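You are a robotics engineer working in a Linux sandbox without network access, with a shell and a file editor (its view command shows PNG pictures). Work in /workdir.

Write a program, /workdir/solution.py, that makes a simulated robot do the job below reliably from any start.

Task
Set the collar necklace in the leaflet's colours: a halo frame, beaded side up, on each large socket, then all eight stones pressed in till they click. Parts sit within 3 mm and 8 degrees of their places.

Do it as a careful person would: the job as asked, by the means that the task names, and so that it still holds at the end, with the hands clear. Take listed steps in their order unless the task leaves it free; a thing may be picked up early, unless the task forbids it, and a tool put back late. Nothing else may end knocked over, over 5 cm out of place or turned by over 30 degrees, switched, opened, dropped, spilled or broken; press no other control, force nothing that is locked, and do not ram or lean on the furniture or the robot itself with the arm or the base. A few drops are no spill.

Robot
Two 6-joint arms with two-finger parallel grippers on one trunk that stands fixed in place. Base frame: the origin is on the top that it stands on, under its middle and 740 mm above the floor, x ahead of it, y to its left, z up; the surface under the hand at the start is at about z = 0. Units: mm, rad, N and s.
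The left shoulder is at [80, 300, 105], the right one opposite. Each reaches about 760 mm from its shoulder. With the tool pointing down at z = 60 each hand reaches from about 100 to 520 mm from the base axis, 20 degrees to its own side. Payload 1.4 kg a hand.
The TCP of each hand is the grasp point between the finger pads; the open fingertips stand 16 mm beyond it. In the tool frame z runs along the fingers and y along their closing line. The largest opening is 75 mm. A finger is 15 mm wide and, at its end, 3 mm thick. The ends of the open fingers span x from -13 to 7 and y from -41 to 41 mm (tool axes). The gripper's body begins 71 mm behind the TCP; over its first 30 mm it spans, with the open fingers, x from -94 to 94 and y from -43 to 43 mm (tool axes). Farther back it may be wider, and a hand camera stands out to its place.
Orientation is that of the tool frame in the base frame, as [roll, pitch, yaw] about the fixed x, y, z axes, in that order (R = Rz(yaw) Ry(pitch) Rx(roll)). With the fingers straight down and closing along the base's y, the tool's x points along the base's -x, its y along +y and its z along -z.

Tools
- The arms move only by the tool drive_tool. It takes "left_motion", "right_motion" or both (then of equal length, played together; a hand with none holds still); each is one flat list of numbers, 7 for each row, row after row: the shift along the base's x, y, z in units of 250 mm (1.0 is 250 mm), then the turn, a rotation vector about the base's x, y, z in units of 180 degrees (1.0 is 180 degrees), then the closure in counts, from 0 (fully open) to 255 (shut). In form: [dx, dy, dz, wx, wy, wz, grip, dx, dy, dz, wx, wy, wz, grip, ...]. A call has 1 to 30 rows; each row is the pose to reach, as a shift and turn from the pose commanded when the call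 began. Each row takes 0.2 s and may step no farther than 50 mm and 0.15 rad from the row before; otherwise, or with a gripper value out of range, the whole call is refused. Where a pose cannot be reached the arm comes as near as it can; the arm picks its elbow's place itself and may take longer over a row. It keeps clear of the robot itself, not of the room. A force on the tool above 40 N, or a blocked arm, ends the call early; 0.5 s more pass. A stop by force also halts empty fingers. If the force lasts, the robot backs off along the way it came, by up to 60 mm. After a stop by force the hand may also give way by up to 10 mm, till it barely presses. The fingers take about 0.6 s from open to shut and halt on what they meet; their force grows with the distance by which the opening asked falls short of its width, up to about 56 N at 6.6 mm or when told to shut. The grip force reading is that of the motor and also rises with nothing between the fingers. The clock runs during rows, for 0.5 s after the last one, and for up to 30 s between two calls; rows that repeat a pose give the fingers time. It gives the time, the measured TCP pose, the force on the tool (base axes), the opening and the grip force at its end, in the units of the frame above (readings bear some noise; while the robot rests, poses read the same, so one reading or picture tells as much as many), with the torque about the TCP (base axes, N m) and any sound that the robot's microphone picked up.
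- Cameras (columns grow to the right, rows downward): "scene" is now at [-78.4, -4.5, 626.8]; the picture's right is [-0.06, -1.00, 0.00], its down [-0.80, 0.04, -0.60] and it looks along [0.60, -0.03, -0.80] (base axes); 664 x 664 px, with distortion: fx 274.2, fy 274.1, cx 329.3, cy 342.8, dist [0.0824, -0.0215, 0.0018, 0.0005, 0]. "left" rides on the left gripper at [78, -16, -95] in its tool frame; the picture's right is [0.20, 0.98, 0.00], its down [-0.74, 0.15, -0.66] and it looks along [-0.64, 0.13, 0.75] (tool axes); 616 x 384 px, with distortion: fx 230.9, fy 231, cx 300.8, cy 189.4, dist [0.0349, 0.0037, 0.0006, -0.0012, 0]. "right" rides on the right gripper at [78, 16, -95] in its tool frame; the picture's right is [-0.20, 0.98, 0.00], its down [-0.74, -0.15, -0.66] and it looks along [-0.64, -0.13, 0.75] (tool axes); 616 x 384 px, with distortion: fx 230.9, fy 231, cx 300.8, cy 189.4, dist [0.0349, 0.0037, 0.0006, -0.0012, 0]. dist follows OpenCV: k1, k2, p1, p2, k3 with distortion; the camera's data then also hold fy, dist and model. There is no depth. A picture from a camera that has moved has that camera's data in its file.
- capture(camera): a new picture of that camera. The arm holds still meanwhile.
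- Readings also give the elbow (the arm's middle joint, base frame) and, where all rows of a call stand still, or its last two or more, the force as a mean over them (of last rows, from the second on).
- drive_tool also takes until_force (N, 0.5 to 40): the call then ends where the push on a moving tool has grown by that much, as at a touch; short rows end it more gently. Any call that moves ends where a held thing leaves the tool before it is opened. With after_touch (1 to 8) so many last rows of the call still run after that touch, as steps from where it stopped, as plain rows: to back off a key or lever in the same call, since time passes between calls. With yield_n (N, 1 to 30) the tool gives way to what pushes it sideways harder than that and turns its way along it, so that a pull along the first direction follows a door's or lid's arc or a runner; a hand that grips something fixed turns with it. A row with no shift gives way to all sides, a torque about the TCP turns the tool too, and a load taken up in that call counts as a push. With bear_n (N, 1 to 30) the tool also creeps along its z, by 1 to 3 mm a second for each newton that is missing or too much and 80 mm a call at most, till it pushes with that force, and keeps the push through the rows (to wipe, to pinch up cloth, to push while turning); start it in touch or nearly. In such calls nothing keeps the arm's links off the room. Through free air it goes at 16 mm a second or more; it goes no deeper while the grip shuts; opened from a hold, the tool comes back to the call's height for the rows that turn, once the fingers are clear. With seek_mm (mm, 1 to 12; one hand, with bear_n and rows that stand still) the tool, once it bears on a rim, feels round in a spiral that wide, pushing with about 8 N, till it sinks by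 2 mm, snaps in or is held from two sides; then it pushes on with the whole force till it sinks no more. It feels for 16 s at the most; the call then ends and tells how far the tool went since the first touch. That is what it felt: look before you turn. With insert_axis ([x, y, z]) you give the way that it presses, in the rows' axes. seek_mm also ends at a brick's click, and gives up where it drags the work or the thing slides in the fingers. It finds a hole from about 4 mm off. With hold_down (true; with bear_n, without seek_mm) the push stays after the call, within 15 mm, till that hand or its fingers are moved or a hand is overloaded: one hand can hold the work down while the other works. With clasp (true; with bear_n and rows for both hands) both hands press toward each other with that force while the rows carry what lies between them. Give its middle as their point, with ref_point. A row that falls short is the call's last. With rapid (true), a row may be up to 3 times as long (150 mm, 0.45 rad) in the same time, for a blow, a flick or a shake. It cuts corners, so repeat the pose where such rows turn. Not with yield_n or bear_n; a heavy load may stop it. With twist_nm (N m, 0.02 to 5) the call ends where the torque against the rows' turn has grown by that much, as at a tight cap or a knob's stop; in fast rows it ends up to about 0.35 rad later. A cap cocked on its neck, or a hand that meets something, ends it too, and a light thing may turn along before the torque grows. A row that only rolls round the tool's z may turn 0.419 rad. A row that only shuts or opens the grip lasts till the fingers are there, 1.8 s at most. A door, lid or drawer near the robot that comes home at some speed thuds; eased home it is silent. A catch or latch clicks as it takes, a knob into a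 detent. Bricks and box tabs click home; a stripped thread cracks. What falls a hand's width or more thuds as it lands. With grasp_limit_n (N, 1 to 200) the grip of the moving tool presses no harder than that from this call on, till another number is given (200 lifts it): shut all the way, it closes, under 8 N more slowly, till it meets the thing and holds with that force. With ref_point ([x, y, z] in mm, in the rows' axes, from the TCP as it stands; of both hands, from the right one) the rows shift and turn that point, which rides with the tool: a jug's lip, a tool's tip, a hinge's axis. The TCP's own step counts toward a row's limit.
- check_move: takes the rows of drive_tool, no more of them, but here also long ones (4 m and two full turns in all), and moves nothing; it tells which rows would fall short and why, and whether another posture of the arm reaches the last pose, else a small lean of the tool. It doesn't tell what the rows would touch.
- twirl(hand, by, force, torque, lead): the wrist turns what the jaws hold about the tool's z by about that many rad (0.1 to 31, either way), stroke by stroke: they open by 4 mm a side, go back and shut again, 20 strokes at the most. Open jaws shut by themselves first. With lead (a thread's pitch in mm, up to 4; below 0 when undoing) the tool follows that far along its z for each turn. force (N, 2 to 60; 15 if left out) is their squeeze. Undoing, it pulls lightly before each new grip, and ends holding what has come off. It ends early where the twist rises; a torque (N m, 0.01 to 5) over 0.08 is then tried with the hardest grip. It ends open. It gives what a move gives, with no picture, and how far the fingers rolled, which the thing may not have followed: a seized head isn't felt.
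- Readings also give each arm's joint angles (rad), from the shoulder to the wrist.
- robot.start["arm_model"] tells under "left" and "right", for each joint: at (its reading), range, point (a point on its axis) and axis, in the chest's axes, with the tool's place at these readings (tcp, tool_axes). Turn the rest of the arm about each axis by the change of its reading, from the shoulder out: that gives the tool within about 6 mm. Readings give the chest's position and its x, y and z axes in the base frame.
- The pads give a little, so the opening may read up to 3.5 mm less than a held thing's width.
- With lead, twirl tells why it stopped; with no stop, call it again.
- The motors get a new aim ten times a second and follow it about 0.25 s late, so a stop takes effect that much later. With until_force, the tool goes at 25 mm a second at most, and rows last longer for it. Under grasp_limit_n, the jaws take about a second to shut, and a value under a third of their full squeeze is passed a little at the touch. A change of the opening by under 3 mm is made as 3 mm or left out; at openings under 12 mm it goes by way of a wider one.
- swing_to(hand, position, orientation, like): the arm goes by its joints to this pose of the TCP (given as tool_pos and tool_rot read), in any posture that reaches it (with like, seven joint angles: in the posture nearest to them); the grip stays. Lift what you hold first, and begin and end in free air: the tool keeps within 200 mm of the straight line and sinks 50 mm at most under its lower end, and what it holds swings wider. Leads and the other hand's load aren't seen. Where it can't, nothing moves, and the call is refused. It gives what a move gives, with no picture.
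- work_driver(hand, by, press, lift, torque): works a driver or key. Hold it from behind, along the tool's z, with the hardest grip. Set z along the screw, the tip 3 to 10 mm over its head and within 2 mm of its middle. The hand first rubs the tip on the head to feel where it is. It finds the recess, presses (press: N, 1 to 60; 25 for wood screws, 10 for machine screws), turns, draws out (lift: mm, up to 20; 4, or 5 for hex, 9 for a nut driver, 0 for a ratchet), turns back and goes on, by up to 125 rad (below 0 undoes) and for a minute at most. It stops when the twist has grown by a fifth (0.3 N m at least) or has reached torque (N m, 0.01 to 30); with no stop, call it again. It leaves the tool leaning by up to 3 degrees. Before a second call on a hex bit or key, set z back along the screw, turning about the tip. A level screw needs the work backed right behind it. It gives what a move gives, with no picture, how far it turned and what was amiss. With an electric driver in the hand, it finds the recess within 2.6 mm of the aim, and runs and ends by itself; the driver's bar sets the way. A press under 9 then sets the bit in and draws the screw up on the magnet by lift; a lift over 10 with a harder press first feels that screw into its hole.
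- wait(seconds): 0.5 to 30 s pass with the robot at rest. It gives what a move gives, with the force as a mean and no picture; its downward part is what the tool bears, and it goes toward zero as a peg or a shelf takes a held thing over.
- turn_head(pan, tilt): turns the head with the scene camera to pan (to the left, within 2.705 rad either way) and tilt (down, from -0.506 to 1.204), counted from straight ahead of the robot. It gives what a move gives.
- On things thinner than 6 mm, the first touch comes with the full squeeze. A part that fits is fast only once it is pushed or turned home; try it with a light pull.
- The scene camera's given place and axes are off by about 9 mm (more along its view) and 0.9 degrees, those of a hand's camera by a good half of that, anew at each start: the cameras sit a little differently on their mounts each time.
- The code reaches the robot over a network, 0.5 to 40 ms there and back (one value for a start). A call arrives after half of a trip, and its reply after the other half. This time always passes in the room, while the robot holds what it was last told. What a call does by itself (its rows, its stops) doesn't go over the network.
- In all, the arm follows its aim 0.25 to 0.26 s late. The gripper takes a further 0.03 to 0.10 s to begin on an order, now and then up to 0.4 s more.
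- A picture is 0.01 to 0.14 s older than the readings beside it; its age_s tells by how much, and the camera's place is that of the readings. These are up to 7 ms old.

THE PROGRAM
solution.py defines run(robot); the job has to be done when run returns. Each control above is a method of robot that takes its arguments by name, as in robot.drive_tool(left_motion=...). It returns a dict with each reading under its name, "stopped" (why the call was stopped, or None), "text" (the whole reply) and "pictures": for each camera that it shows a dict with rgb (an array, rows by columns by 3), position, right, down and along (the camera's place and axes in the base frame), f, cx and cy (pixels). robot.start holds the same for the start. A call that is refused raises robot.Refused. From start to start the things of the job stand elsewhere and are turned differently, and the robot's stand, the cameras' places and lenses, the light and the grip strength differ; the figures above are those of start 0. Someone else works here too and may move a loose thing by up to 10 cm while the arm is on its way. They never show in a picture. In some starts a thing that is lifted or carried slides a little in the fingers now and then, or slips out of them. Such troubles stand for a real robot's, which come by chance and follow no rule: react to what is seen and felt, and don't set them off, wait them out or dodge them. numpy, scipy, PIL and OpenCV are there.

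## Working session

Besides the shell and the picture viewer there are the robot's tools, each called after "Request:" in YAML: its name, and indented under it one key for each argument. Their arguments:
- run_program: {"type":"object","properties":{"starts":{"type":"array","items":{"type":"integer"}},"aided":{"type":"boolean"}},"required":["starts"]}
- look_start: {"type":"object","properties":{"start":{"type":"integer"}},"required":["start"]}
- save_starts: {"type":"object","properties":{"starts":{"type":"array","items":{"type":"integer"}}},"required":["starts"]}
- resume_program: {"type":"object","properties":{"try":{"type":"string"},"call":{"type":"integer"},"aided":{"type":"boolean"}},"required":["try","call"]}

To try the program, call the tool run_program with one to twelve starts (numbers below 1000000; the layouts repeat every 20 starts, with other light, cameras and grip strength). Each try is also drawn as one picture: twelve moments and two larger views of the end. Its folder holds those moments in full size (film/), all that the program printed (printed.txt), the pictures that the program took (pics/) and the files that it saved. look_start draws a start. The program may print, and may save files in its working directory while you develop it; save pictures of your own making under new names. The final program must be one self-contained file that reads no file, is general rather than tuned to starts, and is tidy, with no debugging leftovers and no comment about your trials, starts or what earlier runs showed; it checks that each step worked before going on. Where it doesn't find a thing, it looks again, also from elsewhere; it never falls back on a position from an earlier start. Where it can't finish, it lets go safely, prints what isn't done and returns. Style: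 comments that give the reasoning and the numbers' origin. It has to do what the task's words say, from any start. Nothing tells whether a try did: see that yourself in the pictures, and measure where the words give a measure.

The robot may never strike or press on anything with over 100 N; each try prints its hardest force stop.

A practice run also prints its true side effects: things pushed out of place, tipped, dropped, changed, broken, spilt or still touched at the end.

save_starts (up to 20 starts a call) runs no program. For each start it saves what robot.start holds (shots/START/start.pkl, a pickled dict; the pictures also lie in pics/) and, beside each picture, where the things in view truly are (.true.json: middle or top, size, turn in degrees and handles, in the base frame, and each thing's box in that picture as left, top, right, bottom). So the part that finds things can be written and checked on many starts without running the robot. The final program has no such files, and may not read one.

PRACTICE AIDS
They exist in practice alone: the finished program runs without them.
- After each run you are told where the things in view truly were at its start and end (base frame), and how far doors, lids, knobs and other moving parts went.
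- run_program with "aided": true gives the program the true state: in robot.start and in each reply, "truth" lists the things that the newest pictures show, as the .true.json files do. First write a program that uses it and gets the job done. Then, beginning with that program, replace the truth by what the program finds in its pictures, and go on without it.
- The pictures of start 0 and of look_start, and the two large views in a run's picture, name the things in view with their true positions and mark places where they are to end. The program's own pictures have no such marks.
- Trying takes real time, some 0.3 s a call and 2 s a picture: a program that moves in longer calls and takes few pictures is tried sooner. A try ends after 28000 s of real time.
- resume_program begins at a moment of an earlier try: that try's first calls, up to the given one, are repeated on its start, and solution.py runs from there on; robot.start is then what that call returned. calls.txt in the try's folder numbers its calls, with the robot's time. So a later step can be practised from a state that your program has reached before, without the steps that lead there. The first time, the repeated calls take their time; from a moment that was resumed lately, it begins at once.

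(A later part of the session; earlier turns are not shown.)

View /tmp/a.png

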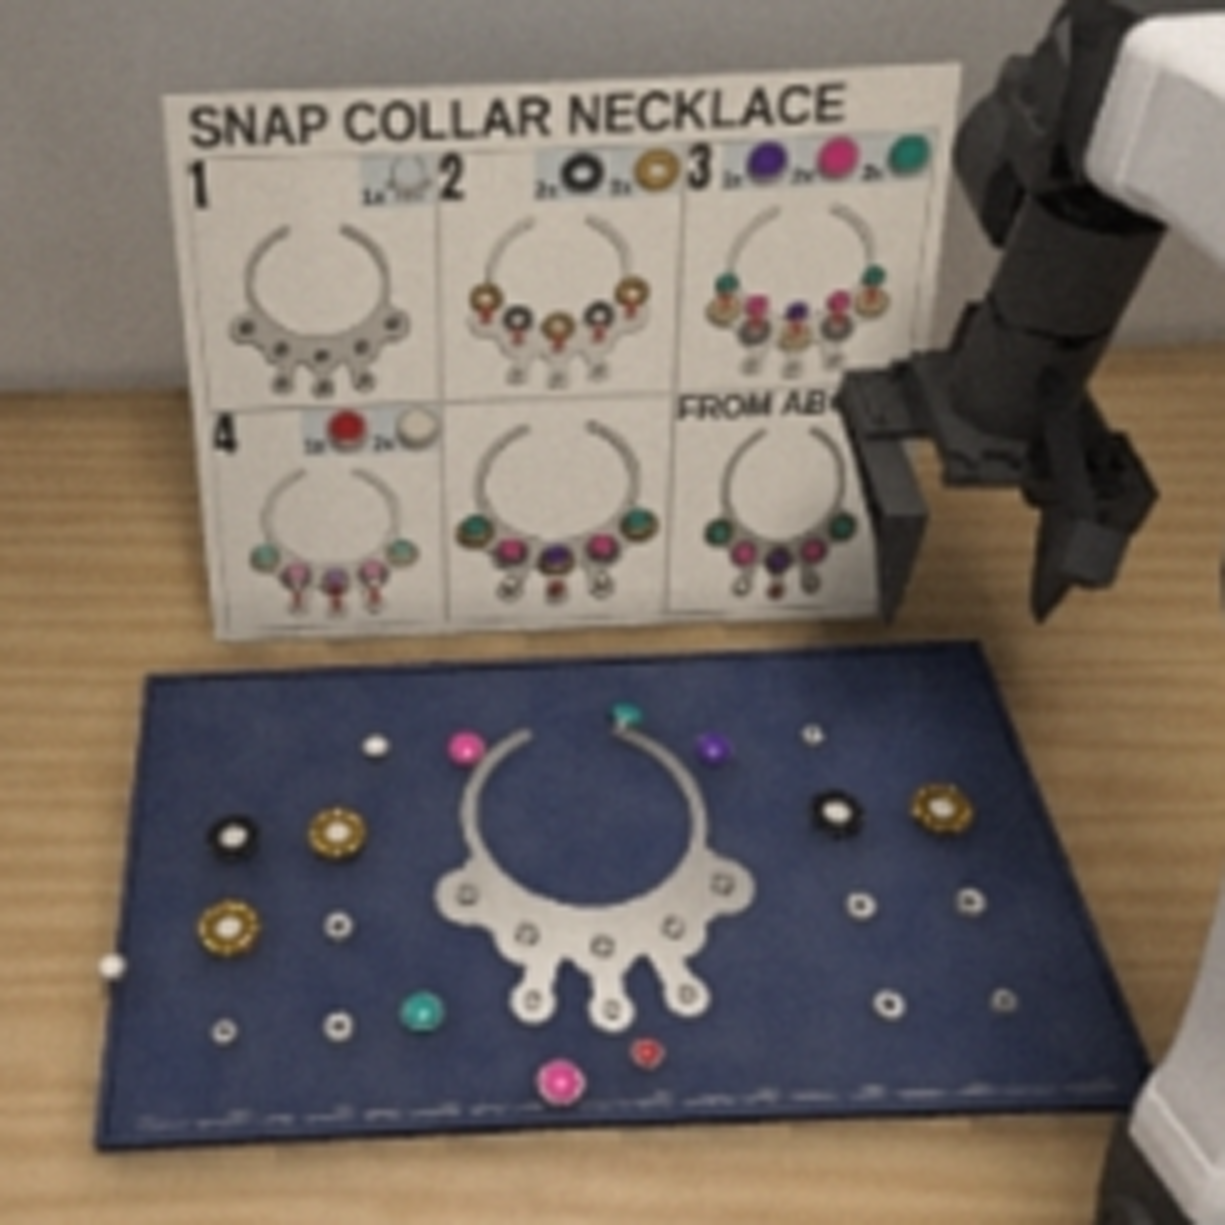

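View /tmp/b.png

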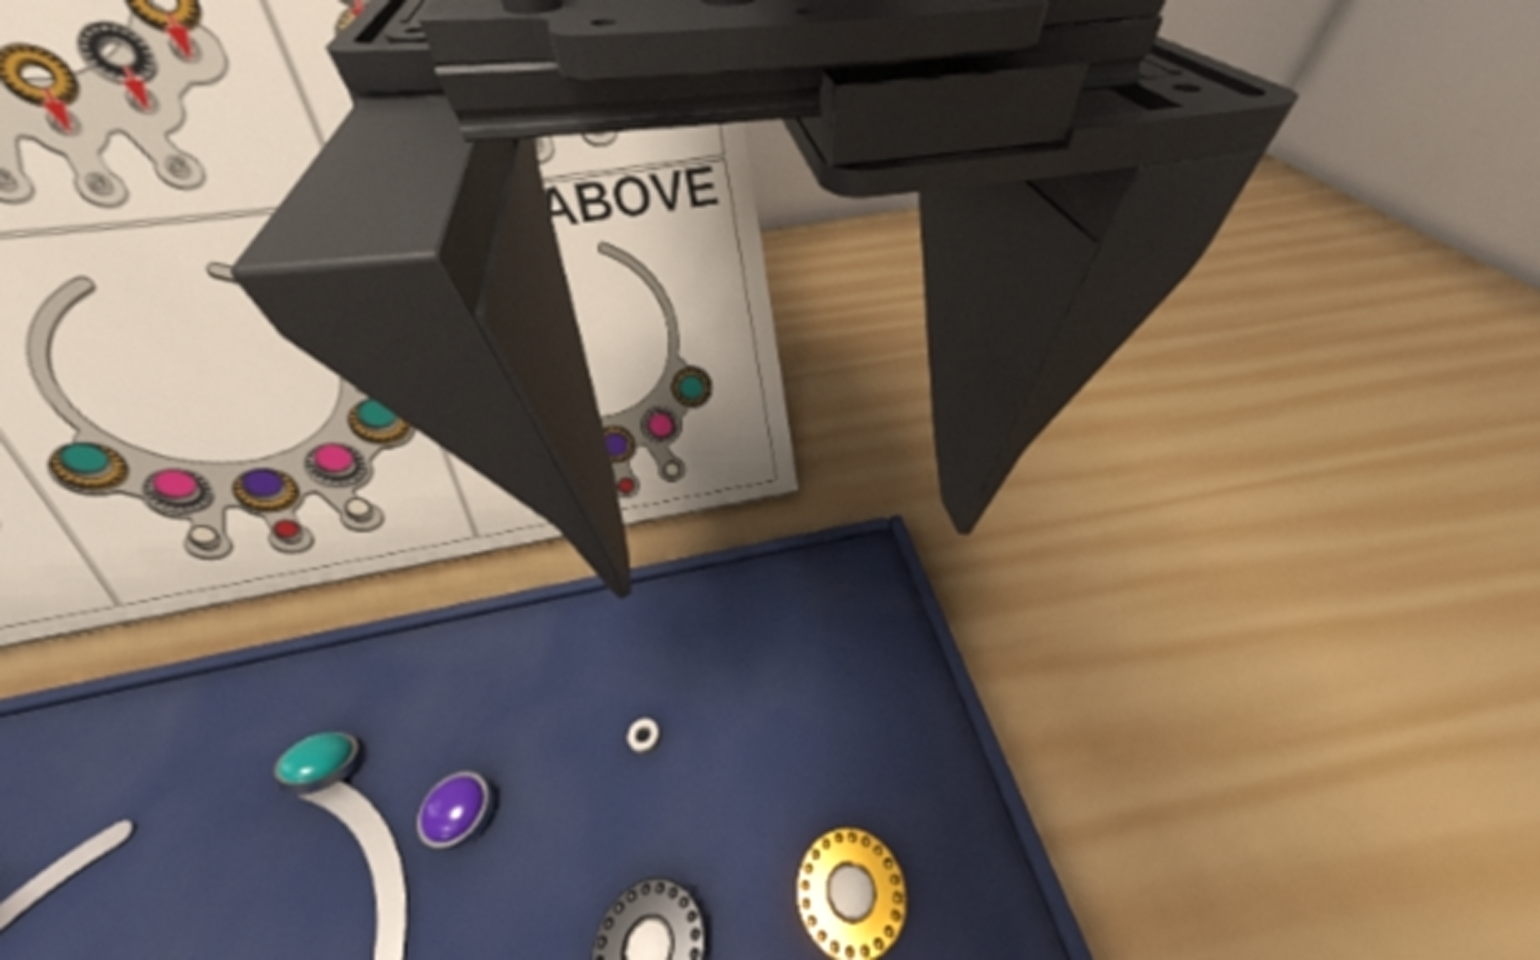

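```bash
cd /workdir; tail -n +120 /tmp/truths.txt | grep -v -E "halo|leaflet|project"; python3 -c "
import pickle,cv2,numpy as np,json
tiles=[]
for i in range(20):
    s=pickle.load(open(f'shots/{i}/start.pkl','rb'))
    t=json.load(open(f'shots/{i}/pics/000_scene.true.json'))['things']
    b=[x['box'] for x in t if 'leaflet' in x['name']][0]
    cx=(b[0]+b[2])//2; cy=b[3]
    im=s['pictures']['scene']['rgb'][cy-135:cy+135,cx-150:cx+150]
    print(i,s['pictures']['scene']['rgb'].shape,s['pictures']['scene']['f'],s['pictures']['left']['rgb'].shape,s['pictures']['left']['f'],s['pictures']['right']['f'],s['head pan, tilt'],s['chest position'],s['pictures']['scene']['position'],s['left_tool_pos'],s['right_tool_pos'])
    tiles.append(cv2.resize(im[:,:,::-1],(600,540),interpolation=cv2.INTER_CUBIC))
for k in range(0,20,6):
    tt=tiles[k:k+6]
    while len(tt)<6: tt.append(np.zeros_like(tt[0]))
    cv2.imwrite(f'/tmp/m{k//6}.png',np.vstack([np.hstack(tt[:3]),np.hstack(tt[3:])]))
"
```

```text
   collar necklace    [313.0, -2.0, 11.0] -90.0 0 [8.0, 14.0] 
   pink snap stone    [249.0, -68.0, 15.0] 131.0 0 [8.0, 21.0] 
   pink snap stone    [431.0, 117.0, 15.0] 57.0 0 [8.0, 21.0] 
   purple snap stone  [348.0, -65.0, 17.0] 49.0 0 [10.0, 23.0] 
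   red mini snap      [175.0, -68.0, 18.0] -178.0 0 [12.0, 24.0] 
   teal snap stone    [187.0, -17.0, 15.0] 64.0 4 [7.0, 22.0] 
   teal snap stone    [444.0, 22.0, 15.0] 51.0 0 [8.0, 21.0] 
   white mini snap    [189.0, 195.0, 14.0] 14.0 0 [8.0, 20.0] 
   white mini snap    [415.0, -205.0, 14.0] -136.0 0 [8.0, 20.0] 
== start 8 16
   collar necklace    [363.0, -52.0, 11.0] -90.0 0 [8.0, 14.0] 
   pink snap stone    [299.0, -338.0, 7.0] 133.0 0 [0.0, 13.0] 
   pink snap stone    [507.0, -15.0, 19.0] -84.0 0 [12.0, 25.0] 
   purple snap stone  [466.0, -194.0, 15.0] 176.0 0 [8.0, 21.0] 
   red mini snap      [263.0, -77.0, 14.0] 79.0 0 [8.0, 20.0] 
   teal snap stone    [290.0, 225.0, 7.0] -177.0 0 [0.0, 13.0] 
   teal snap stone    [484.0, -79.0, 15.0] 160.0 0 [8.0, 21.0] 
   white mini snap    [175.0, -225.0, 6.0] 37.0 0 [0.0, 12.0] 
   white mini snap    [460.0, 114.0, 14.0] -161.0 0 [8.0, 20.0] 
== start 9 16
   collar necklace    [363.0, -152.0, 11.0] -90.0 0 [8.0, 14.0] 
   pink snap stone    [240.0, -157.0, 15.0] -1.0 0 [8.0, 21.0] 
   pink snap stone    [375.0, -186.0, 15.0] 63.0 0 [8.0, 21.0] 
   purple snap stone  [450.0, -327.0, 15.0] -153.0 0 [8.0, 21.0] 
   red mini snap      [199.0, -285.0, 6.0] 140.0 0 [0.0, 12.0] 
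   teal snap stone    [248.0, -59.0, 15.0] -152.0 0 [8.0, 21.0] 
   teal snap stone    [472.0, -185.0, 15.0] 169.0 0 [8.0, 21.0] 
   white mini snap    [245.0, -20.0, 14.0] -88.0 0 [8.0, 20.0] 
   white mini snap    [361.0, -124.0, 14.0] 92.0 0 [8.0, 20.0] 
== start 10 16
   collar necklace    [313.0, -102.0, 11.0] -90.0 0 [8.0, 14.0] 
   pink snap stone    [174.0, -109.0, 19.0] 69.0 0 [12.0, 25.0] 
   pink snap stone    [325.0, -102.0, 15.0] -31.0 0 [8.0, 21.0] 
   purple snap stone  [400.0, -58.0, 15.0] 57.0 0 [8.0, 21.0] 
   red mini snap      [258.0, -319.0, 14.0] 78.0 0 [8.0, 20.0] 
   teal snap stone    [257.0, -31.0, 15.0] -136.0 0 [8.0, 21.0] 
   teal snap stone    [444.0, -59.0, 15.0] 40.0 0 [8.0, 21.0] 
   white mini snap    [182.0, 135.0, 13.0] -87.0 35 [4.0, 23.0] 
   white mini snap    [289.0, -156.0, 14.0] -150.0 54 [5.0, 24.0] 
== start 11 16
   collar necklace    [363.0, 148.0, 11.0] -90.0 0 [8.0, 14.0] 
   pink snap stone    [282.0, -82.0, 15.0] 38.0 0 [8.0, 21.0] 
   pink snap stone    [375.0, 218.0, 15.0] -155.0 0 [8.0, 21.0] 
   purple snap stone  [478.0, 101.0, 15.0] 53.0 0 [8.0, 21.0] 
   red mini snap      [195.0, -10.0, 6.0] -8.0 0 [0.0, 12.0] 
   teal snap stone    [131.0, 33.0, 7.0] 148.0 0 [0.0, 13.0] 
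   teal snap stone    [493.0, 219.0, 15.0] -40.0 0 [8.0, 21.0] 
   white mini snap    [244.0, 136.0, 14.0] 132.0 0 [8.0, 20.0] 
   white mini snap    [479.0, 154.0, 14.0] 54.0 0 [8.0, 20.0] 
== start 12 16
   collar necklace    [313.0, -52.0, 11.0] -90.0 0 [8.0, 14.0] 
   pink snap stone    [205.0, -235.0, 15.0] -5.0 0 [8.0, 21.0] 
   pink snap stone    [399.0, -6.0, 15.0] -179.0 0 [8.0, 21.0] 
   purple snap stone  [387.0, -259.0, 15.0] -148.0 0 [8.0, 21.0] 
   red mini snap      [157.0, -243.0, 6.0] -4.0 0 [0.0, 12.0] 
   teal snap stone    [91.0, 89.0, 7.0] -160.0 0 [0.0, 13.0] 
   teal snap stone    [330.0, 2.0, 15.0] -177.0 0 [8.0, 21.0] 
   white mini snap    [186.0, 109.0, 13.0] 167.0 35 [3.0, 23.0] 
   white mini snap    [357.0, -102.0, 14.0] -39.0 0 [8.0, 20.0] 
== start 13 15
   collar necklace    [313.0, -2.0, 11.0] -90.0 0 [8.0, 14.0] 
   pink snap stone    [119.0, 116.0, 7.0] 65.0 0 [0.0, 13.0] 
   pink snap stone    [278.0, -78.0, 15.0] -35.0 0 [8.0, 21.0] 
   purple snap stone  [442.0, 104.0, 15.0] 101.0 0 [8.0, 21.0] 
   red mini snap      [197.0, 130.0, 14.0] 156.0 0 [8.0, 20.0] 
   teal snap stone    [137.0, 182.0, 7.0] -43.0 0 [0.0, 13.0] 
   teal snap stone    [403.0, -112.0, 15.0] -101.0 0 [8.0, 21.0] 
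   white mini snap    [224.0, -26.0, 14.0] -23.0 0 [8.0, 20.0] 
== start 14 15
   collar necklace    [313.0, -202.0, 11.0] -90.0 0 [8.0, 14.0] 
   pink snap stone    [187.0, -20.0, 15.0] 120.0 4 [7.0, 22.0] 
   pink snap stone    [336.0, -270.0, 15.0] 100.0 0 [8.0, 21.0] 
   purple snap stone  [438.0, -237.0, 15.0] -85.0 0 [8.0, 21.0] 
   red mini snap      [250.0, -102.0, 14.0] -163.0 0 [8.0, 20.0] 
   teal snap stone    [189.0, -225.0, 15.0] 125.0 0 [8.0, 21.0] 
   teal snap stone    [278.0, -267.0, 15.0] 16.0 0 [8.0, 21.0] 
   white mini snap    [256.0, -142.0, 14.0] 60.0 0 [8.0, 20.0] 
== start 15 16
   collar necklace    [363.0, -52.0, 11.0] -90.0 0 [8.0, 14.0] 
   pink snap stone    [192.0, -3.0, 7.0] -157.0 160 [-4.0, 17.0] 
   pink snap stone    [393.0, -17.0, 15.0] 7.0 0 [8.0, 21.0] 
   purple snap stone  [387.0, -136.0, 15.0] 169.0 0 [8.0, 21.0] 
   red mini snap      [151.0, -143.0, 6.0] 65.0 0 [0.0, 12.0] 
   teal snap stone    [321.0, 235.0, 7.0] 27.0 0 [0.0, 13.0] 
   teal snap stone    [345.0, 1.0, 17.0] 5.0 3 [9.0, 24.0] 
   white mini snap    [297.0, -122.0, 14.0] -67.0 0 [8.0, 20.0] 
   white mini snap    [430.0, -113.0, 14.0] -116.0 0 [8.0, 20.0] 
== start 16 16
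   collar necklace    [363.0, -152.0, 11.0] -90.0 0 [8.0, 14.0] 
   pink snap stone    [274.0, -37.0, 15.0] 178.0 0 [8.0, 21.0] 
   pink snap stone    [444.0, -22.0, 15.0] -151.0 0 [8.0, 21.0] 
   purple snap stone  [427.0, -236.0, 15.0] -18.0 0 [8.0, 21.0] 
   red mini snap      [305.0, -31.0, 14.0] -115.0 171 [6.0, 21.0] 
   teal snap stone    [211.0, -244.0, 7.0] -71.0 0 [0.0, 13.0] 
   teal snap stone    [476.0, -286.0, 15.0] -8.0 0 [8.0, 21.0] 
   white mini snap    [260.0, -117.0, 14.0] -112.0 171 [6.0, 21.0] 
   white mini snap    [495.0, -117.0, 14.0] -63.0 0 [8.0, 20.0] 
== start 17 15
   collar necklace    [263.0, -102.0, 11.0] -90.0 0 [8.0, 14.0] 
   pink snap stone    [131.0, -101.0, 15.0] -96.0 9 [7.0, 23.0] 
   pink snap stone    [269.0, -22.0, 15.0] 65.0 0 [8.0, 21.0] 
   purple snap stone  [410.0, -64.0, 19.0] 59.0 0 [12.0, 25.0] 
   red mini snap      [114.0, -207.0, 5.0] 65.0 35 [-4.0, 15.0] 
   teal snap stone    [197.0, -130.0, 17.0] 40.0 0 [10.0, 23.0] 
   teal snap stone    [337.0, -302.0, 15.0] 149.0 0 [8.0, 21.0] 
   white mini snap    [217.0, -83.0, 15.0] 120.0 29 [6.0, 24.0] 
== start 18 15
   collar necklace    [363.0, -52.0, 11.0] -90.0 0 [8.0, 14.0] 
   pink snap stone    [216.0, 157.0, 9.0] 88.0 51 [-3.0, 22.0] 
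   pink snap stone    [473.0, -125.0, 15.0] -71.0 0 [8.0, 21.0] 
   purple snap stone  [392.0, -1.0, 15.0] 125.0 23 [4.0, 26.0] 
   red mini snap      [162.0, -237.0, 6.0] 30.0 0 [0.0, 12.0] 
   teal snap stone    [307.0, -18.0, 17.0] 168.0 23 [6.0, 28.0] 
   teal snap stone    [428.0, -98.0, 16.0] -177.0 31 [3.0, 28.0] 
   white mini snap    [318.0, 230.0, 6.0] -168.0 0 [0.0, 12.0] 
== start 19 16
   collar necklace    [363.0, -52.0, 11.0] -90.0 0 [8.0, 14.0] 
   pink snap stone    [310.0, -86.0, 17.0] 39.0 24 [5.0, 28.0] 
   pink snap stone    [501.0, -108.0, 17.0] 45.0 44 [2.0, 31.0] 
   purple snap stone  [368.0, -90.0, 15.0] 83.0 0 [8.0, 21.0] 
   red mini snap      [208.0, -201.0, 6.0] 95.0 0 [0.0, 12.0] 
   teal snap stone    [238.0, 235.0, 7.0] 149.0 0 [0.0, 13.0] 
   teal snap stone    [476.0, -256.0, 15.0] -116.0 0 [8.0, 21.0] 
   white mini snap    [68.0, 100.0, 6.0] 152.0 0 [0.0, 12.0] 
   white mini snap    [450.0, -15.0, 16.0] -173.0 0 [10.0, 22.0] 
0 (664, 664, 3) 274.2 (384, 616, 3) 230.9 230.9 [-0.056, 0.927] [0.1, 0.0, 105.0] [-78.4  -4.5 626.8] [396.6, 295.1, 112.7] [396.5, -295.1, 119.4]
1 (664, 664, 3) 263.1 (384, 616, 3) 230.9 230.9 [-0.106, 0.97] [0.1, -0.0, 104.9] [-81.8  -8.3 623.2] [396.1, 295.2, 120.1] [395.4, -295.2, 126.1]
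2 (664, 664, 3) 328.8 (384, 616, 3) 230.9 230.9 [-0.152, 0.927] [0.0, 0.3, 105.1] [-79.3 -12.3 626.7] [398.4, 295.8, 112.1] [397.4, -294.7, 119.4]
3 (664, 664, 3) 292.9 (384, 616, 3) 230.9 230.9 [-0.209, 1.014] [-0.1, -0.1, 105.0] [-86.1 -15.7 619.9] [397.5, 294.5, 104.5] [394.2, -296.0, 122.9]
4 (664, 664, 3) 282.1 (384, 616, 3) 230.9 230.9 [0.0, 0.941] [0.0, 0.0, 105.1] [-7.920e+01 -1.000e-01  6.257e+02] [397.2, 295.4, 103.5] [395.3, -295.2, 120.3]
5 (664, 664, 3) 303.9 (384, 616, 3) 230.9 230.9 [-0.133, 1.026] [-0.1, 0.1, 105.1] [-86. -10. 619.] [397.8, 294.6, 114.4] [397.5, -295.1, 119.2]
6 (664, 664, 3) 337.2 (384, 616, 3) 230.9 230.9 [0.091, 1.063] [-0.0, -0.1, 105.0] [-88.4   6.6 616.4] [396.8, 294.8, 107.6] [397.8, -295.3, 118.6]
7 (664, 664, 3) 261.1 (384, 616, 3) 230.9 230.9 [-0.003, 1.082] [-0.2, -0.0, 104.9] [-8.97e+01 -3.00e-01  6.15e+02] [396.5, 295.1, 112.6] [396.4, -295.5, 119.2]
8 (664, 664, 3) 284.6 (384, 616, 3) 230.9 230.9 [-0.023, 0.826] [0.0, 0.1, 105.0] [-72.   -2.  635.4] [392.4, 294.7, 113.6] [397.5, -294.8, 118.7]
9 (664, 664, 3) 263.1 (384, 616, 3) 230.9 230.9 [-0.072, 0.969] [0.1, -0.0, 105.1] [-81.5  -5.7 623.4] [396.7, 295.2, 112.7] [396.2, -295.7, 119.8]
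10 (664, 664, 3) 319.0 (384, 616, 3) 230.9 230.9 [-0.208, 1.134] [-0.1, 0.0, 104.9] [-95.3 -13.6 611.4] [397.2, 295.2, 123.1] [396.9, -295.4, 119.2]
11 (664, 664, 3) 253.7 (384, 616, 3) 230.9 230.9 [0.112, 0.965] [0.1, -0.0, 104.9] [-81.5   8.9 623.7] [398.5, 295.3, 112.7] [395.9, -295.1, 126.1]
12 (664, 664, 3) 262.1 (384, 616, 3) 230.9 230.9 [-0.244, 1.091] [0.2, 0.1, 104.9] [-92.5 -16.8 614.3] [395.2, 294.8, 112.6] [397.4, -295.6, 119.0]
13 (664, 664, 3) 262.8 (384, 616, 3) 230.9 230.9 [-0.033, 1.096] [-0.1, -0.3, 104.9] [-90.9  -2.3 614. ] [396.7, 295.5, 112.4] [396.9, -295.6, 119.5]
14 (664, 664, 3) 262.1 (384, 616, 3) 230.9 230.9 [-0.328, 0.857] [0.0, 0.1, 105.0] [-78.5 -27.8 632.6] [396.4, 295.4, 107.6] [398.3, -295.6, 118.7]
15 (664, 664, 3) 262.7 (384, 616, 3) 230.9 230.9 [0.052, 1.047] [0.0, 0.1, 105.0] [-87.    3.8 617.5] [397.9, 294.5, 106.5] [398.6, -295.1, 124.9]
16 (664, 664, 3) 306.8 (384, 616, 3) 230.9 230.9 [-0.305, 1.023] [-0.0, -0.1, 105.0] [-88.5 -22.6 619.3] [396.9, 295.0, 115.4] [394.2, -295.3, 122.1]
17 (664, 664, 3) 253.3 (384, 616, 3) 230.9 230.9 [-0.017, 0.892] [0.2, -0.1, 104.8] [-76.   -1.5 629.8] [398.7, 295.0, 111.1] [397.5, -295.3, 119.1]
18 (664, 664, 3) 267.8 (384, 616, 3) 230.9 230.9 [-0.093, 0.988] [-0.1, -0.2, 105.0] [-82.9  -7.2 622. ] [397.0, 295.2, 113.4] [397.9, -294.9, 119.7]
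19 (664, 664, 3) 319.1 (384, 616, 3) 230.9 230.9 [-0.002, 1.052] [-0.1, 0.1, 104.9] [-87.3  -0.  617.2] [396.7, 295.7, 113.7] [395.3, -295.1, 120.8]
```

View /tmp/m0.png

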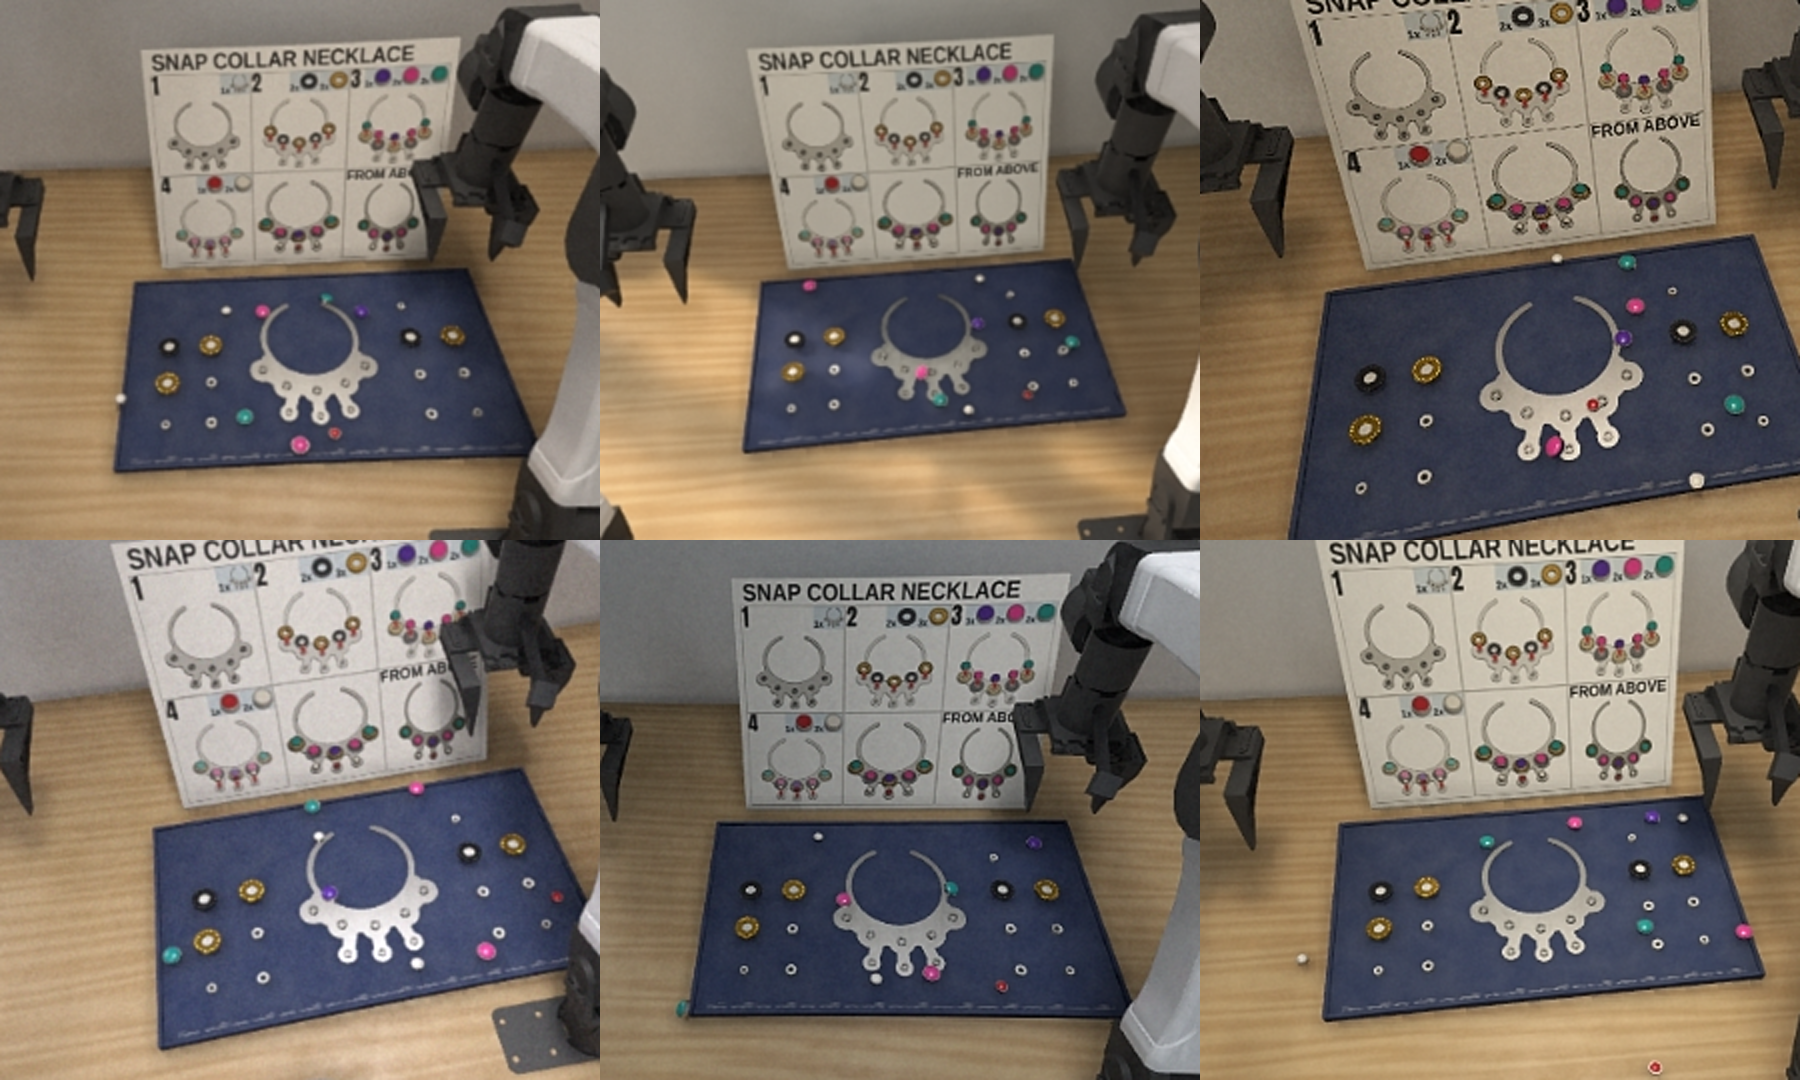

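View /tmp/m1.png

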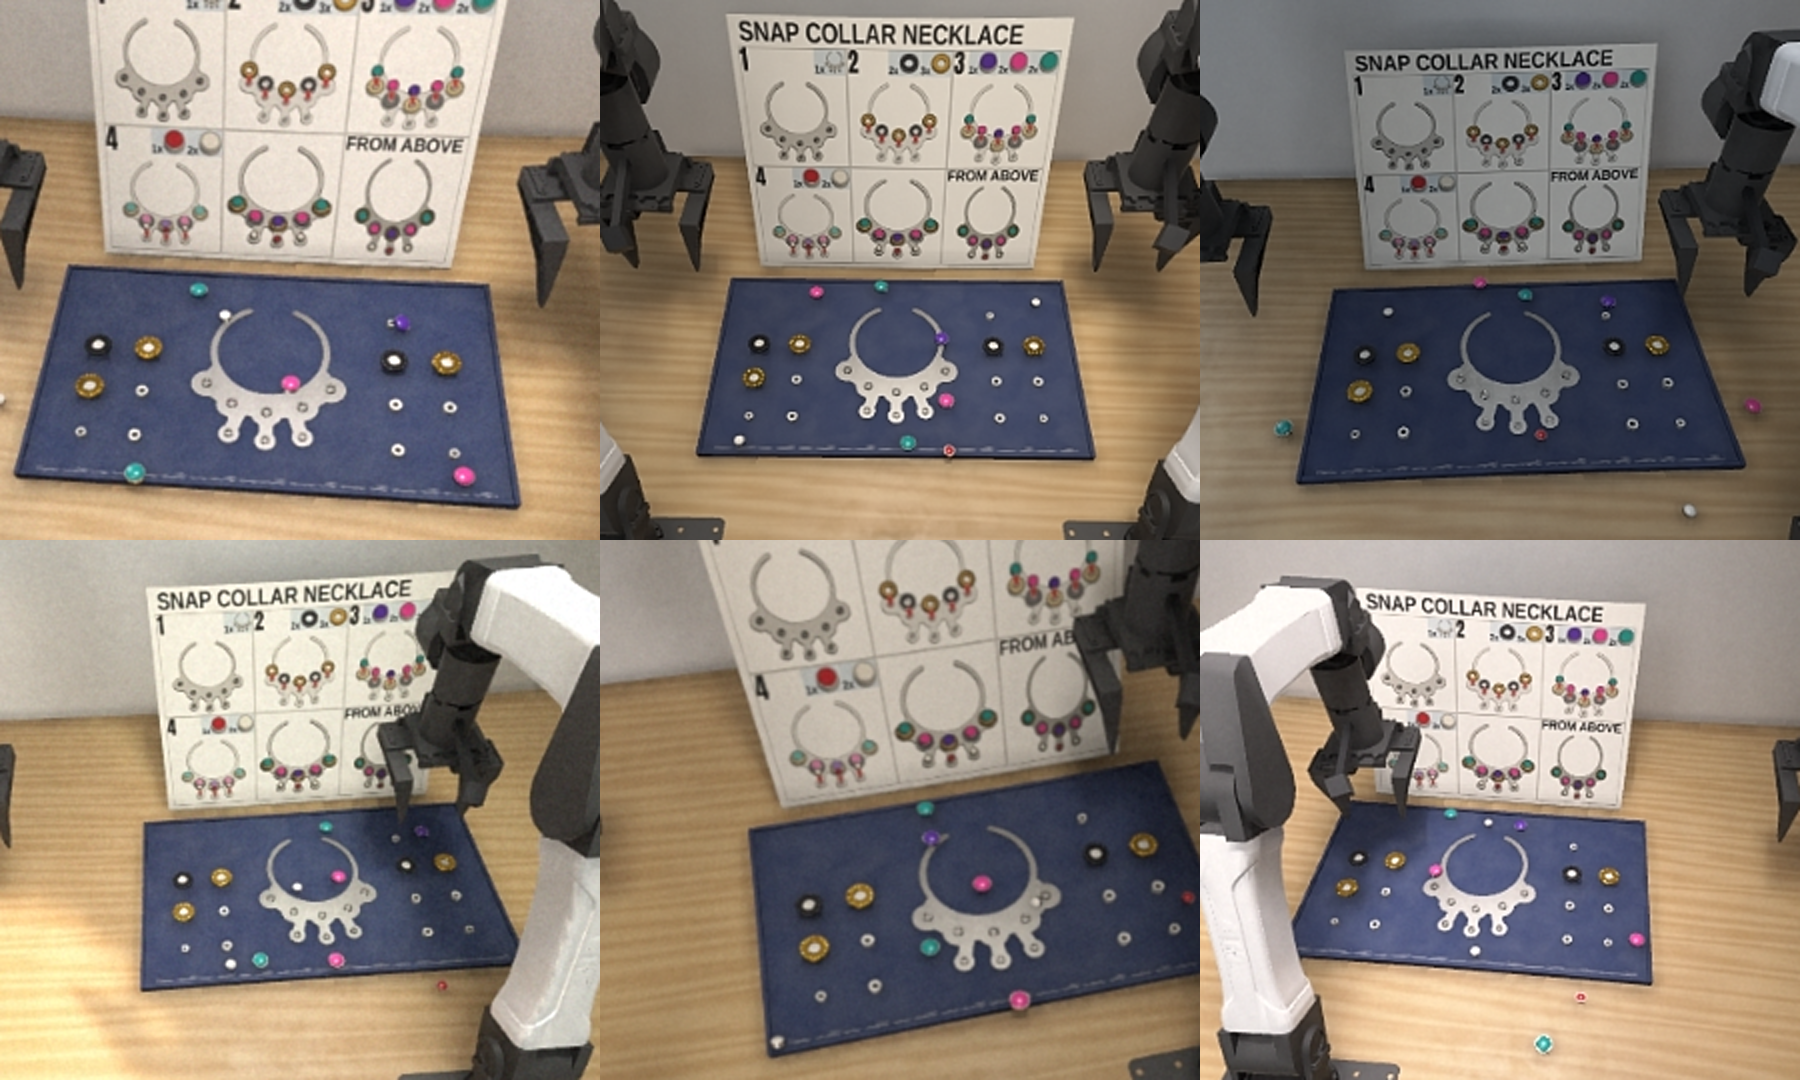

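View /tmp/m2.png

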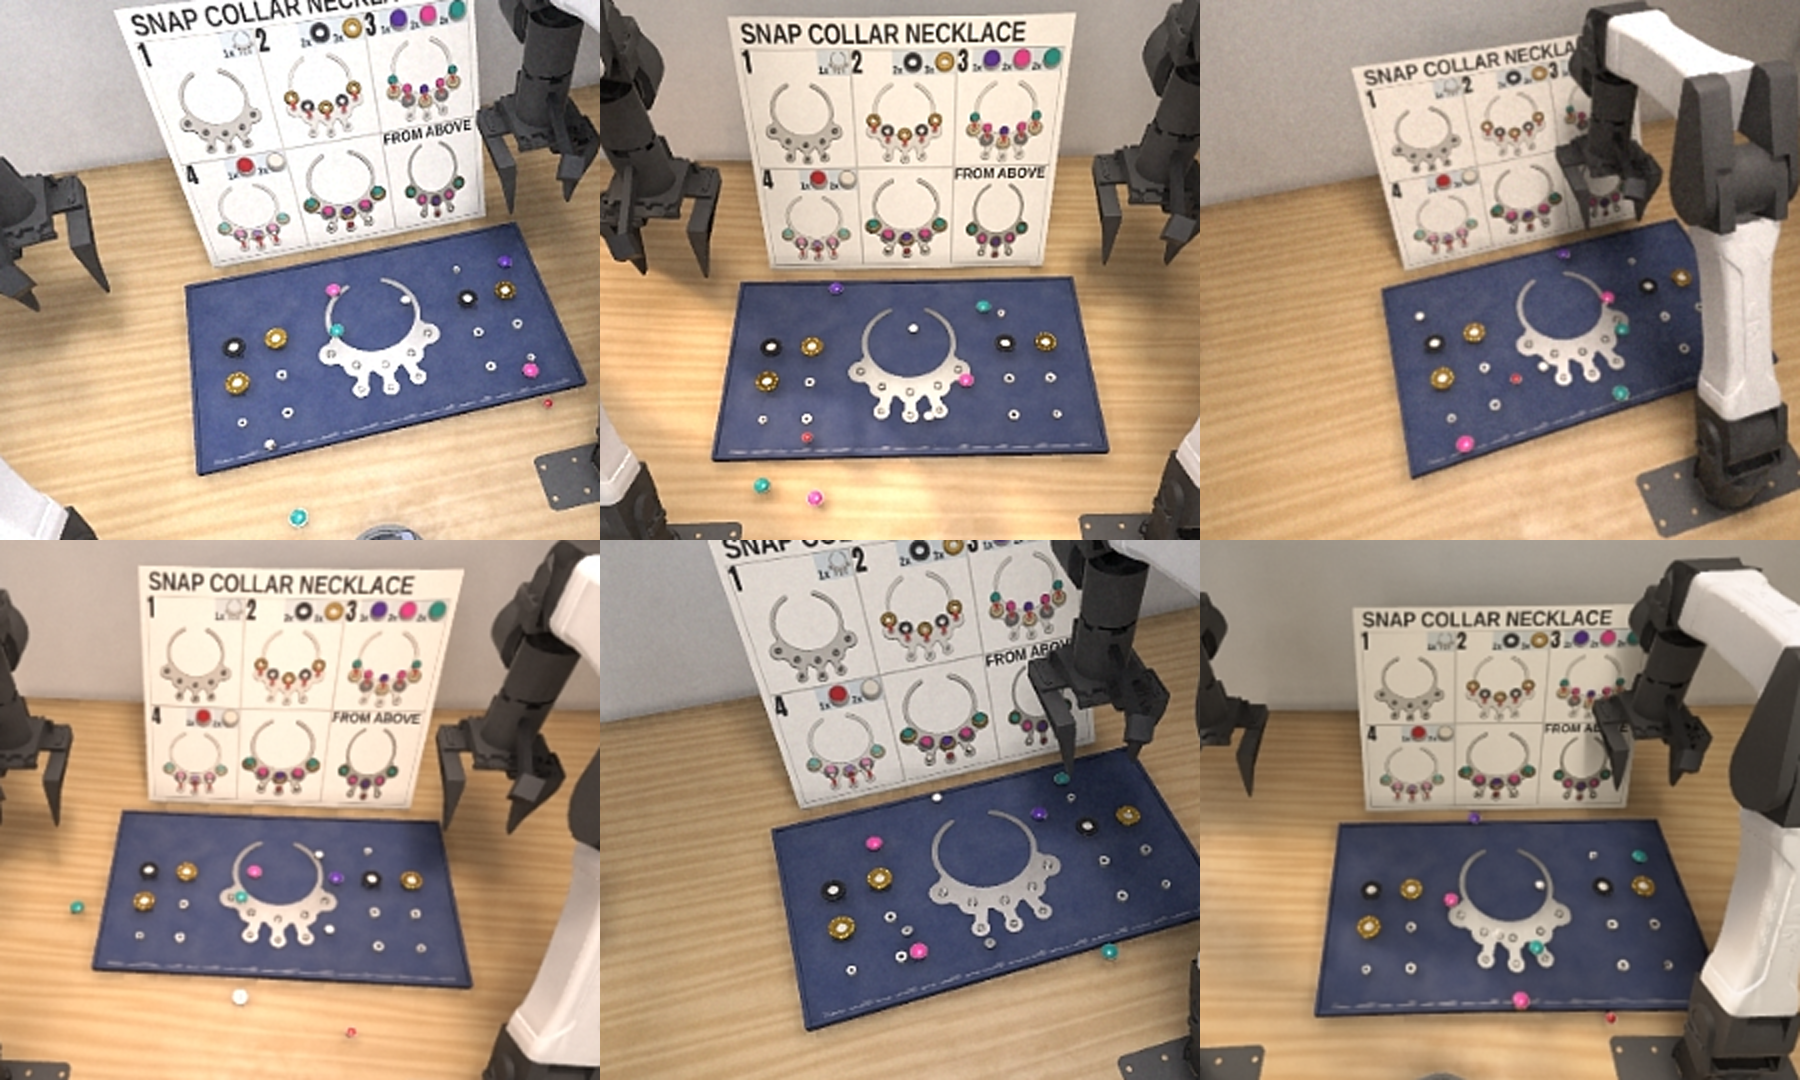

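```bash
mkdir -p /workdir/dev; cd /workdir; cat > solution.py <<'EOF'
import numpy as np, pickle, time, os
from scipy.spatial.transform import Rotation as Ro
LOG=[]
def rec(tag,r):
    LOG.append((tag,r)); return r
def Rdown(yaw=0,pitch=0):
    return Ro.from_euler('z',yaw).as_matrix()@Ro.from_euler('y',pitch).as_matrix()@np.diag([-1.,1,-1])
class Arm:
    def __init__(s,robot,h):
        s.r=robot;s.h=h
        s.p=np.array(robot.start[h+'_tool_pos']);s.R=Ro.from_euler('xyz',robot.start[h+'_tool_rot']).as_matrix();s.g=0
    def go(s,p,R=None,g=None,step=30,hold=1,**kw):
        R=s.R if R is None else R; g=s.g if g is None else g
        d=np.array(p)-s.p; w=Ro.from_matrix(R@s.R.T).as_rotvec()
        n=int(max(1,np.ceil(np.linalg.norm(d)/step),np.ceil(np.linalg.norm(w)/.13)))
        rows=[]
        for i in list(range(1,n+1))+[n]*hold:
            rows+=list(d*i/n/250)+list(w*i/n/np.pi)+[g]
        t=time.time()
        r=s.r.drive_tool(**{s.h+'_motion':[float(x) for x in rows]},**kw)
        s.p=np.array(p,float);s.R=R;s.g=g
        Rm=Ro.from_euler('xyz',r[s.h+'_tool_rot']).as_matrix()
        print(s.h,'cmd',s.p,'err',np.round(np.array(r[s.h+'_tool_pos'])-s.p,1),np.round(np.degrees(Ro.from_matrix(Rm@R.T).as_rotvec()),1),'F',r[s.h+'_contact_force'],'w',r[s.h+'_grip_width'],r['stopped'],list(r['pictures']),round(time.time()-t,2),r['time_s'])
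        return rec('go',r)
    def cap(s):
        t=time.time();r=s.r.capture(camera=s.h);print('cap',round(time.time()-t,2),r.get('time_s'));return rec('cap',r)
def run(robot):
    print(os.getcwd(),[a for a in dir(robot) if a[0]!='_'])
    T=robot.start['truth']
    print(T if not isinstance(T,list) else T[0])
    c=np.array([313.,-102,0])
    A=Arm(robot,'right')
    r=A.go(c+[-30,0,110],Rdown());print(r['text']);print(r.keys())
    r=A.cap();print(r['text']);print(r.keys())
    A.go(c+[-30,0,70]);A.cap()
    A.go(c+[-30,0,45]);A.cap()
    A.go(c+[20,0,45]);A.cap()
    A.go(c+[20,0,45],g=255,hold=4);A.cap()
    A.go(c+[20,0,45],g=180,hold=4);A.cap()
    A.go(c+[20,0,45],g=120,hold=4);A.cap()
    A.go(c+[-30,0,45],g=0,hold=4);A.cap()
    A.go(c+[-90,0,45],g=0,hold=1);A.cap()
    A.go(c+[-60,0,50],Rdown(0,-.6));A.cap()
    A.go(c+[-60,0,45],Rdown(0,-.9));A.cap()
    A.go(c+[40,-130,50],Rdown(0,-.8));A.cap()
    A.go(c+[100,-50,60],Rdown(0,-.6));A.cap()
    A.go(c+[0,0,70],Rdown(0,.4));A.cap()
    A.go(c+[0,-150,70],Rdown(0,0));A.cap()
    rec('scene',robot.capture(camera='scene'))
    pickle.dump((robot.start,LOG),open('log.pkl','wb'))
EOF
```

```text
(no output)
```

Request:
run_program:
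  starts: [0]
  aided: true

```text
start 0: the program ran to its end; ended at 24 s after 31 calls; force stops 0; side effects: none; picture: runs/003_start0/film.png
truly, at the start (base frame, mm): gold halo frame middle [337.0, 33.0, 17.0], turned -90.0 degrees; black halo frame middle [337.0, 89.0, 17.0], turned -90.0 degrees; gold halo frame middle [337.0, -293.0, 17.0], turned -90.0 degrees; black halo frame middle [337.0, -237.0, 17.0], turned -90.0 degrees; gold halo frame middle [281.0, 89.0, 17.0], turned -90.0 degrees; teal snap stone middle [409.0, -133.0, 16.0], turned -156.0 degrees; pink snap stone middle [391.0, -40.0, 15.0], turned 39.0 degrees; purple snap stone middle [384.0, -179.0, 15.0], turned 153.0 degrees; pink snap stone middle [190.0, -72.0, 15.0], turned 140.0 degrees; teal snap stone middle [229.0, -8.0, 15.0], turned 28.0 degrees; white mini snap middle [260.0, 146.0, 18.0], turned 140.0 degrees; red mini snap middle [203.0, -115.0, 14.0], turned 99.0 degrees; necklace project board middle [317.0, -102.0, 9.0], turned -90.0 degrees; collar necklace middle [313.0, -102.0, 11.0], turned -90.0 degrees; necklace leaflet middle [587.0, -102.0, 133.0], turned -90.0 degrees
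truly, at the end (base frame, mm): gold halo frame middle [337.0, 33.0, 17.0], turned -90.0 degrees; black halo frame middle [337.0, 89.0, 17.0], turned -90.0 degrees; gold halo frame middle [337.0, -293.0, 17.0], turned -90.0 degrees; black halo frame middle [337.0, -237.0, 17.0], turned -90.0 degrees; gold halo frame middle [281.0, 89.0, 17.0], turned -90.0 degrees; teal snap stone middle [409.0, -133.0, 16.0], turned -156.0 degrees; pink snap stone middle [391.0, -40.0, 15.0], turned 39.0 degrees; purple snap stone middle [384.0, -179.0, 15.0], turned 153.0 degrees; pink snap stone middle [190.0, -72.0, 15.0], turned 140.0 degrees; teal snap stone middle [229.0, -8.0, 15.0], turned 28.0 degrees; white mini snap middle [260.0, 146.0, 18.0], turned 140.0 degrees; red mini snap middle [203.0, -115.0, 14.0], turned 99.0 degrees; necklace project board middle [317.0, -102.0, 9.0], turned -90.0 degrees; collar necklace middle [313.0, -102.0, 11.0], turned -90.0 degrees; necklace leaflet middle [587.0, -102.0, 133.0], turned -90.0 degrees
 joints allow a turn about the tool's z of: [1.396, -2.793]
chest position: [0.1, 0.0, 105.0]
chest axes: [[1.0, 0.0, 0.0], [0.0, 1.0, 0.0], [0.0, 0.0, 1.0]]
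head pan, tilt: [-0.056, 0.927]
dict_keys(['stopped', 'text', 'time_s', 'left_tool_pos', 'left_tool_rot', 'left_contact_force', 'left_wrist_torque', 'left_grip_width', 'left_gripper_force', 'left_joint angles', 'left_elbow', 'right_tool_pos', 'right_tool_rot', 'right_contact_force', 'right_wrist_torque', 'right_grip_width', 'right_gripper_force', 'right_joint angles', 'right_elbow', "right joints allow a turn about the tool's z of", 'chest position', 'chest axes', 'head pan, tilt', 'truth', 'pictures'])
cap 0.58 None
taken
dict_keys(['stopped', 'text', 'taken', 'truth', 'pictures'])
right cmd [ 283. -102.   70.] err [0.8 0.8 5.2] [ 0.9 -0.2  0.2] F [2.3, 1.1, 2.2] w 75.0 None [] 0.24 3.5
cap 0.45 None
right cmd [ 283. -102.   45.] err [0.8 1.1 4.5] [ 0.7 -0.2 -0. ] F [1.1, -0.9, 2.7] w 75.0 None [] 0.22 4.4
cap 0.33 None
right cmd [ 333. -102.   45.] err [-2.9  1.9  0.7] [ 0.6 -0.2 -0.3] F [-4.3, -2.1, -0.5] w 75.0 None [] 0.25 5.6
cap 0.5 None
right cmd [ 333. -102.   45.] err [-2.2  1.9  1.2] [ 0.6 -0.2  0. ] F [-2.7, -1.8, -0.6] w 0.0 None [] 0.37 7.5
cap 0.33 None
right cmd [ 333. -102.   45.] err [-2.2  1.9  1.2] [ 0.6 -0.2  0. ] F [-2.4, -0.5, 0.9] w 22.1 None [] 0.31 9.2
cap 0.33 None
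right cmd [ 333. -102.   45.] err [-2.1  1.9  1.2] [ 0.6 -0.2  0. ] F [-2.7, -1.3, -0.5] w 40.0 None [] 0.33 11.0
cap 0.5 None
right cmd [ 283. -102.   45.] err [ 0.4 -0.4 -1.1] [0.1 0.6 0.1] F [2.7, 1.4, -0.3] w 75.0 None [] 0.34 12.7
cap 0.32 None
right cmd [ 223. -102.   45.] err [ 0.6  0.  -0.3] [0.1 0.6 0.1] F [2.2, 1.6, 1.1] w 75.0 None [] 0.24 13.8
cap 0.39 None
right cmd [ 253. -102.   50.] err [ 0.4  0.1 -0.5] [-0.3  0.7 -0.1] F [2.1, 2.5, -0.9] w 75.0 None [] 0.36 15.6
cap 0.33 None
right cmd [ 253. -102.   45.] err [ 0.4 -0.4 -1.3] [-0.5  0.7  0.2] F [1.6, 1.7, 0.6] w 75.0 None [] 0.28 16.9
cap 0.53 None
right cmd [ 353. -232.   50.] err [-4.5 -1.4 -4.1] [-0.3  0.6 -0. ] F [-3.3, 0.2, -1.1] w 75.0 None [] 0.39 18.8
cap 0.34 None
right cmd [ 413. -152.   60.] err [-1.2 -1.6  0.4] [ 0.3 -0.5  0.2] F [-3.0, -1.8, -0.7] w 75.0 None [] 0.32 20.4
cap 0.34 None
right cmd [ 313. -102.   70.] err [ 0.  -3.5  0.2] [ 0.  -1.  -0.6] F [-4.2, -1.5, -0.6] w 75.0 None [] 0.51 22.7
cap 0.54 None
right cmd [ 313. -252.   70.] err [ 0.9  3.1 -0.8] [ 0.4  0.5 -0.3] F [3.0, 0.8, 1.3] w 75.0 None [] 0.35 24.4
cap 0.36 None
```

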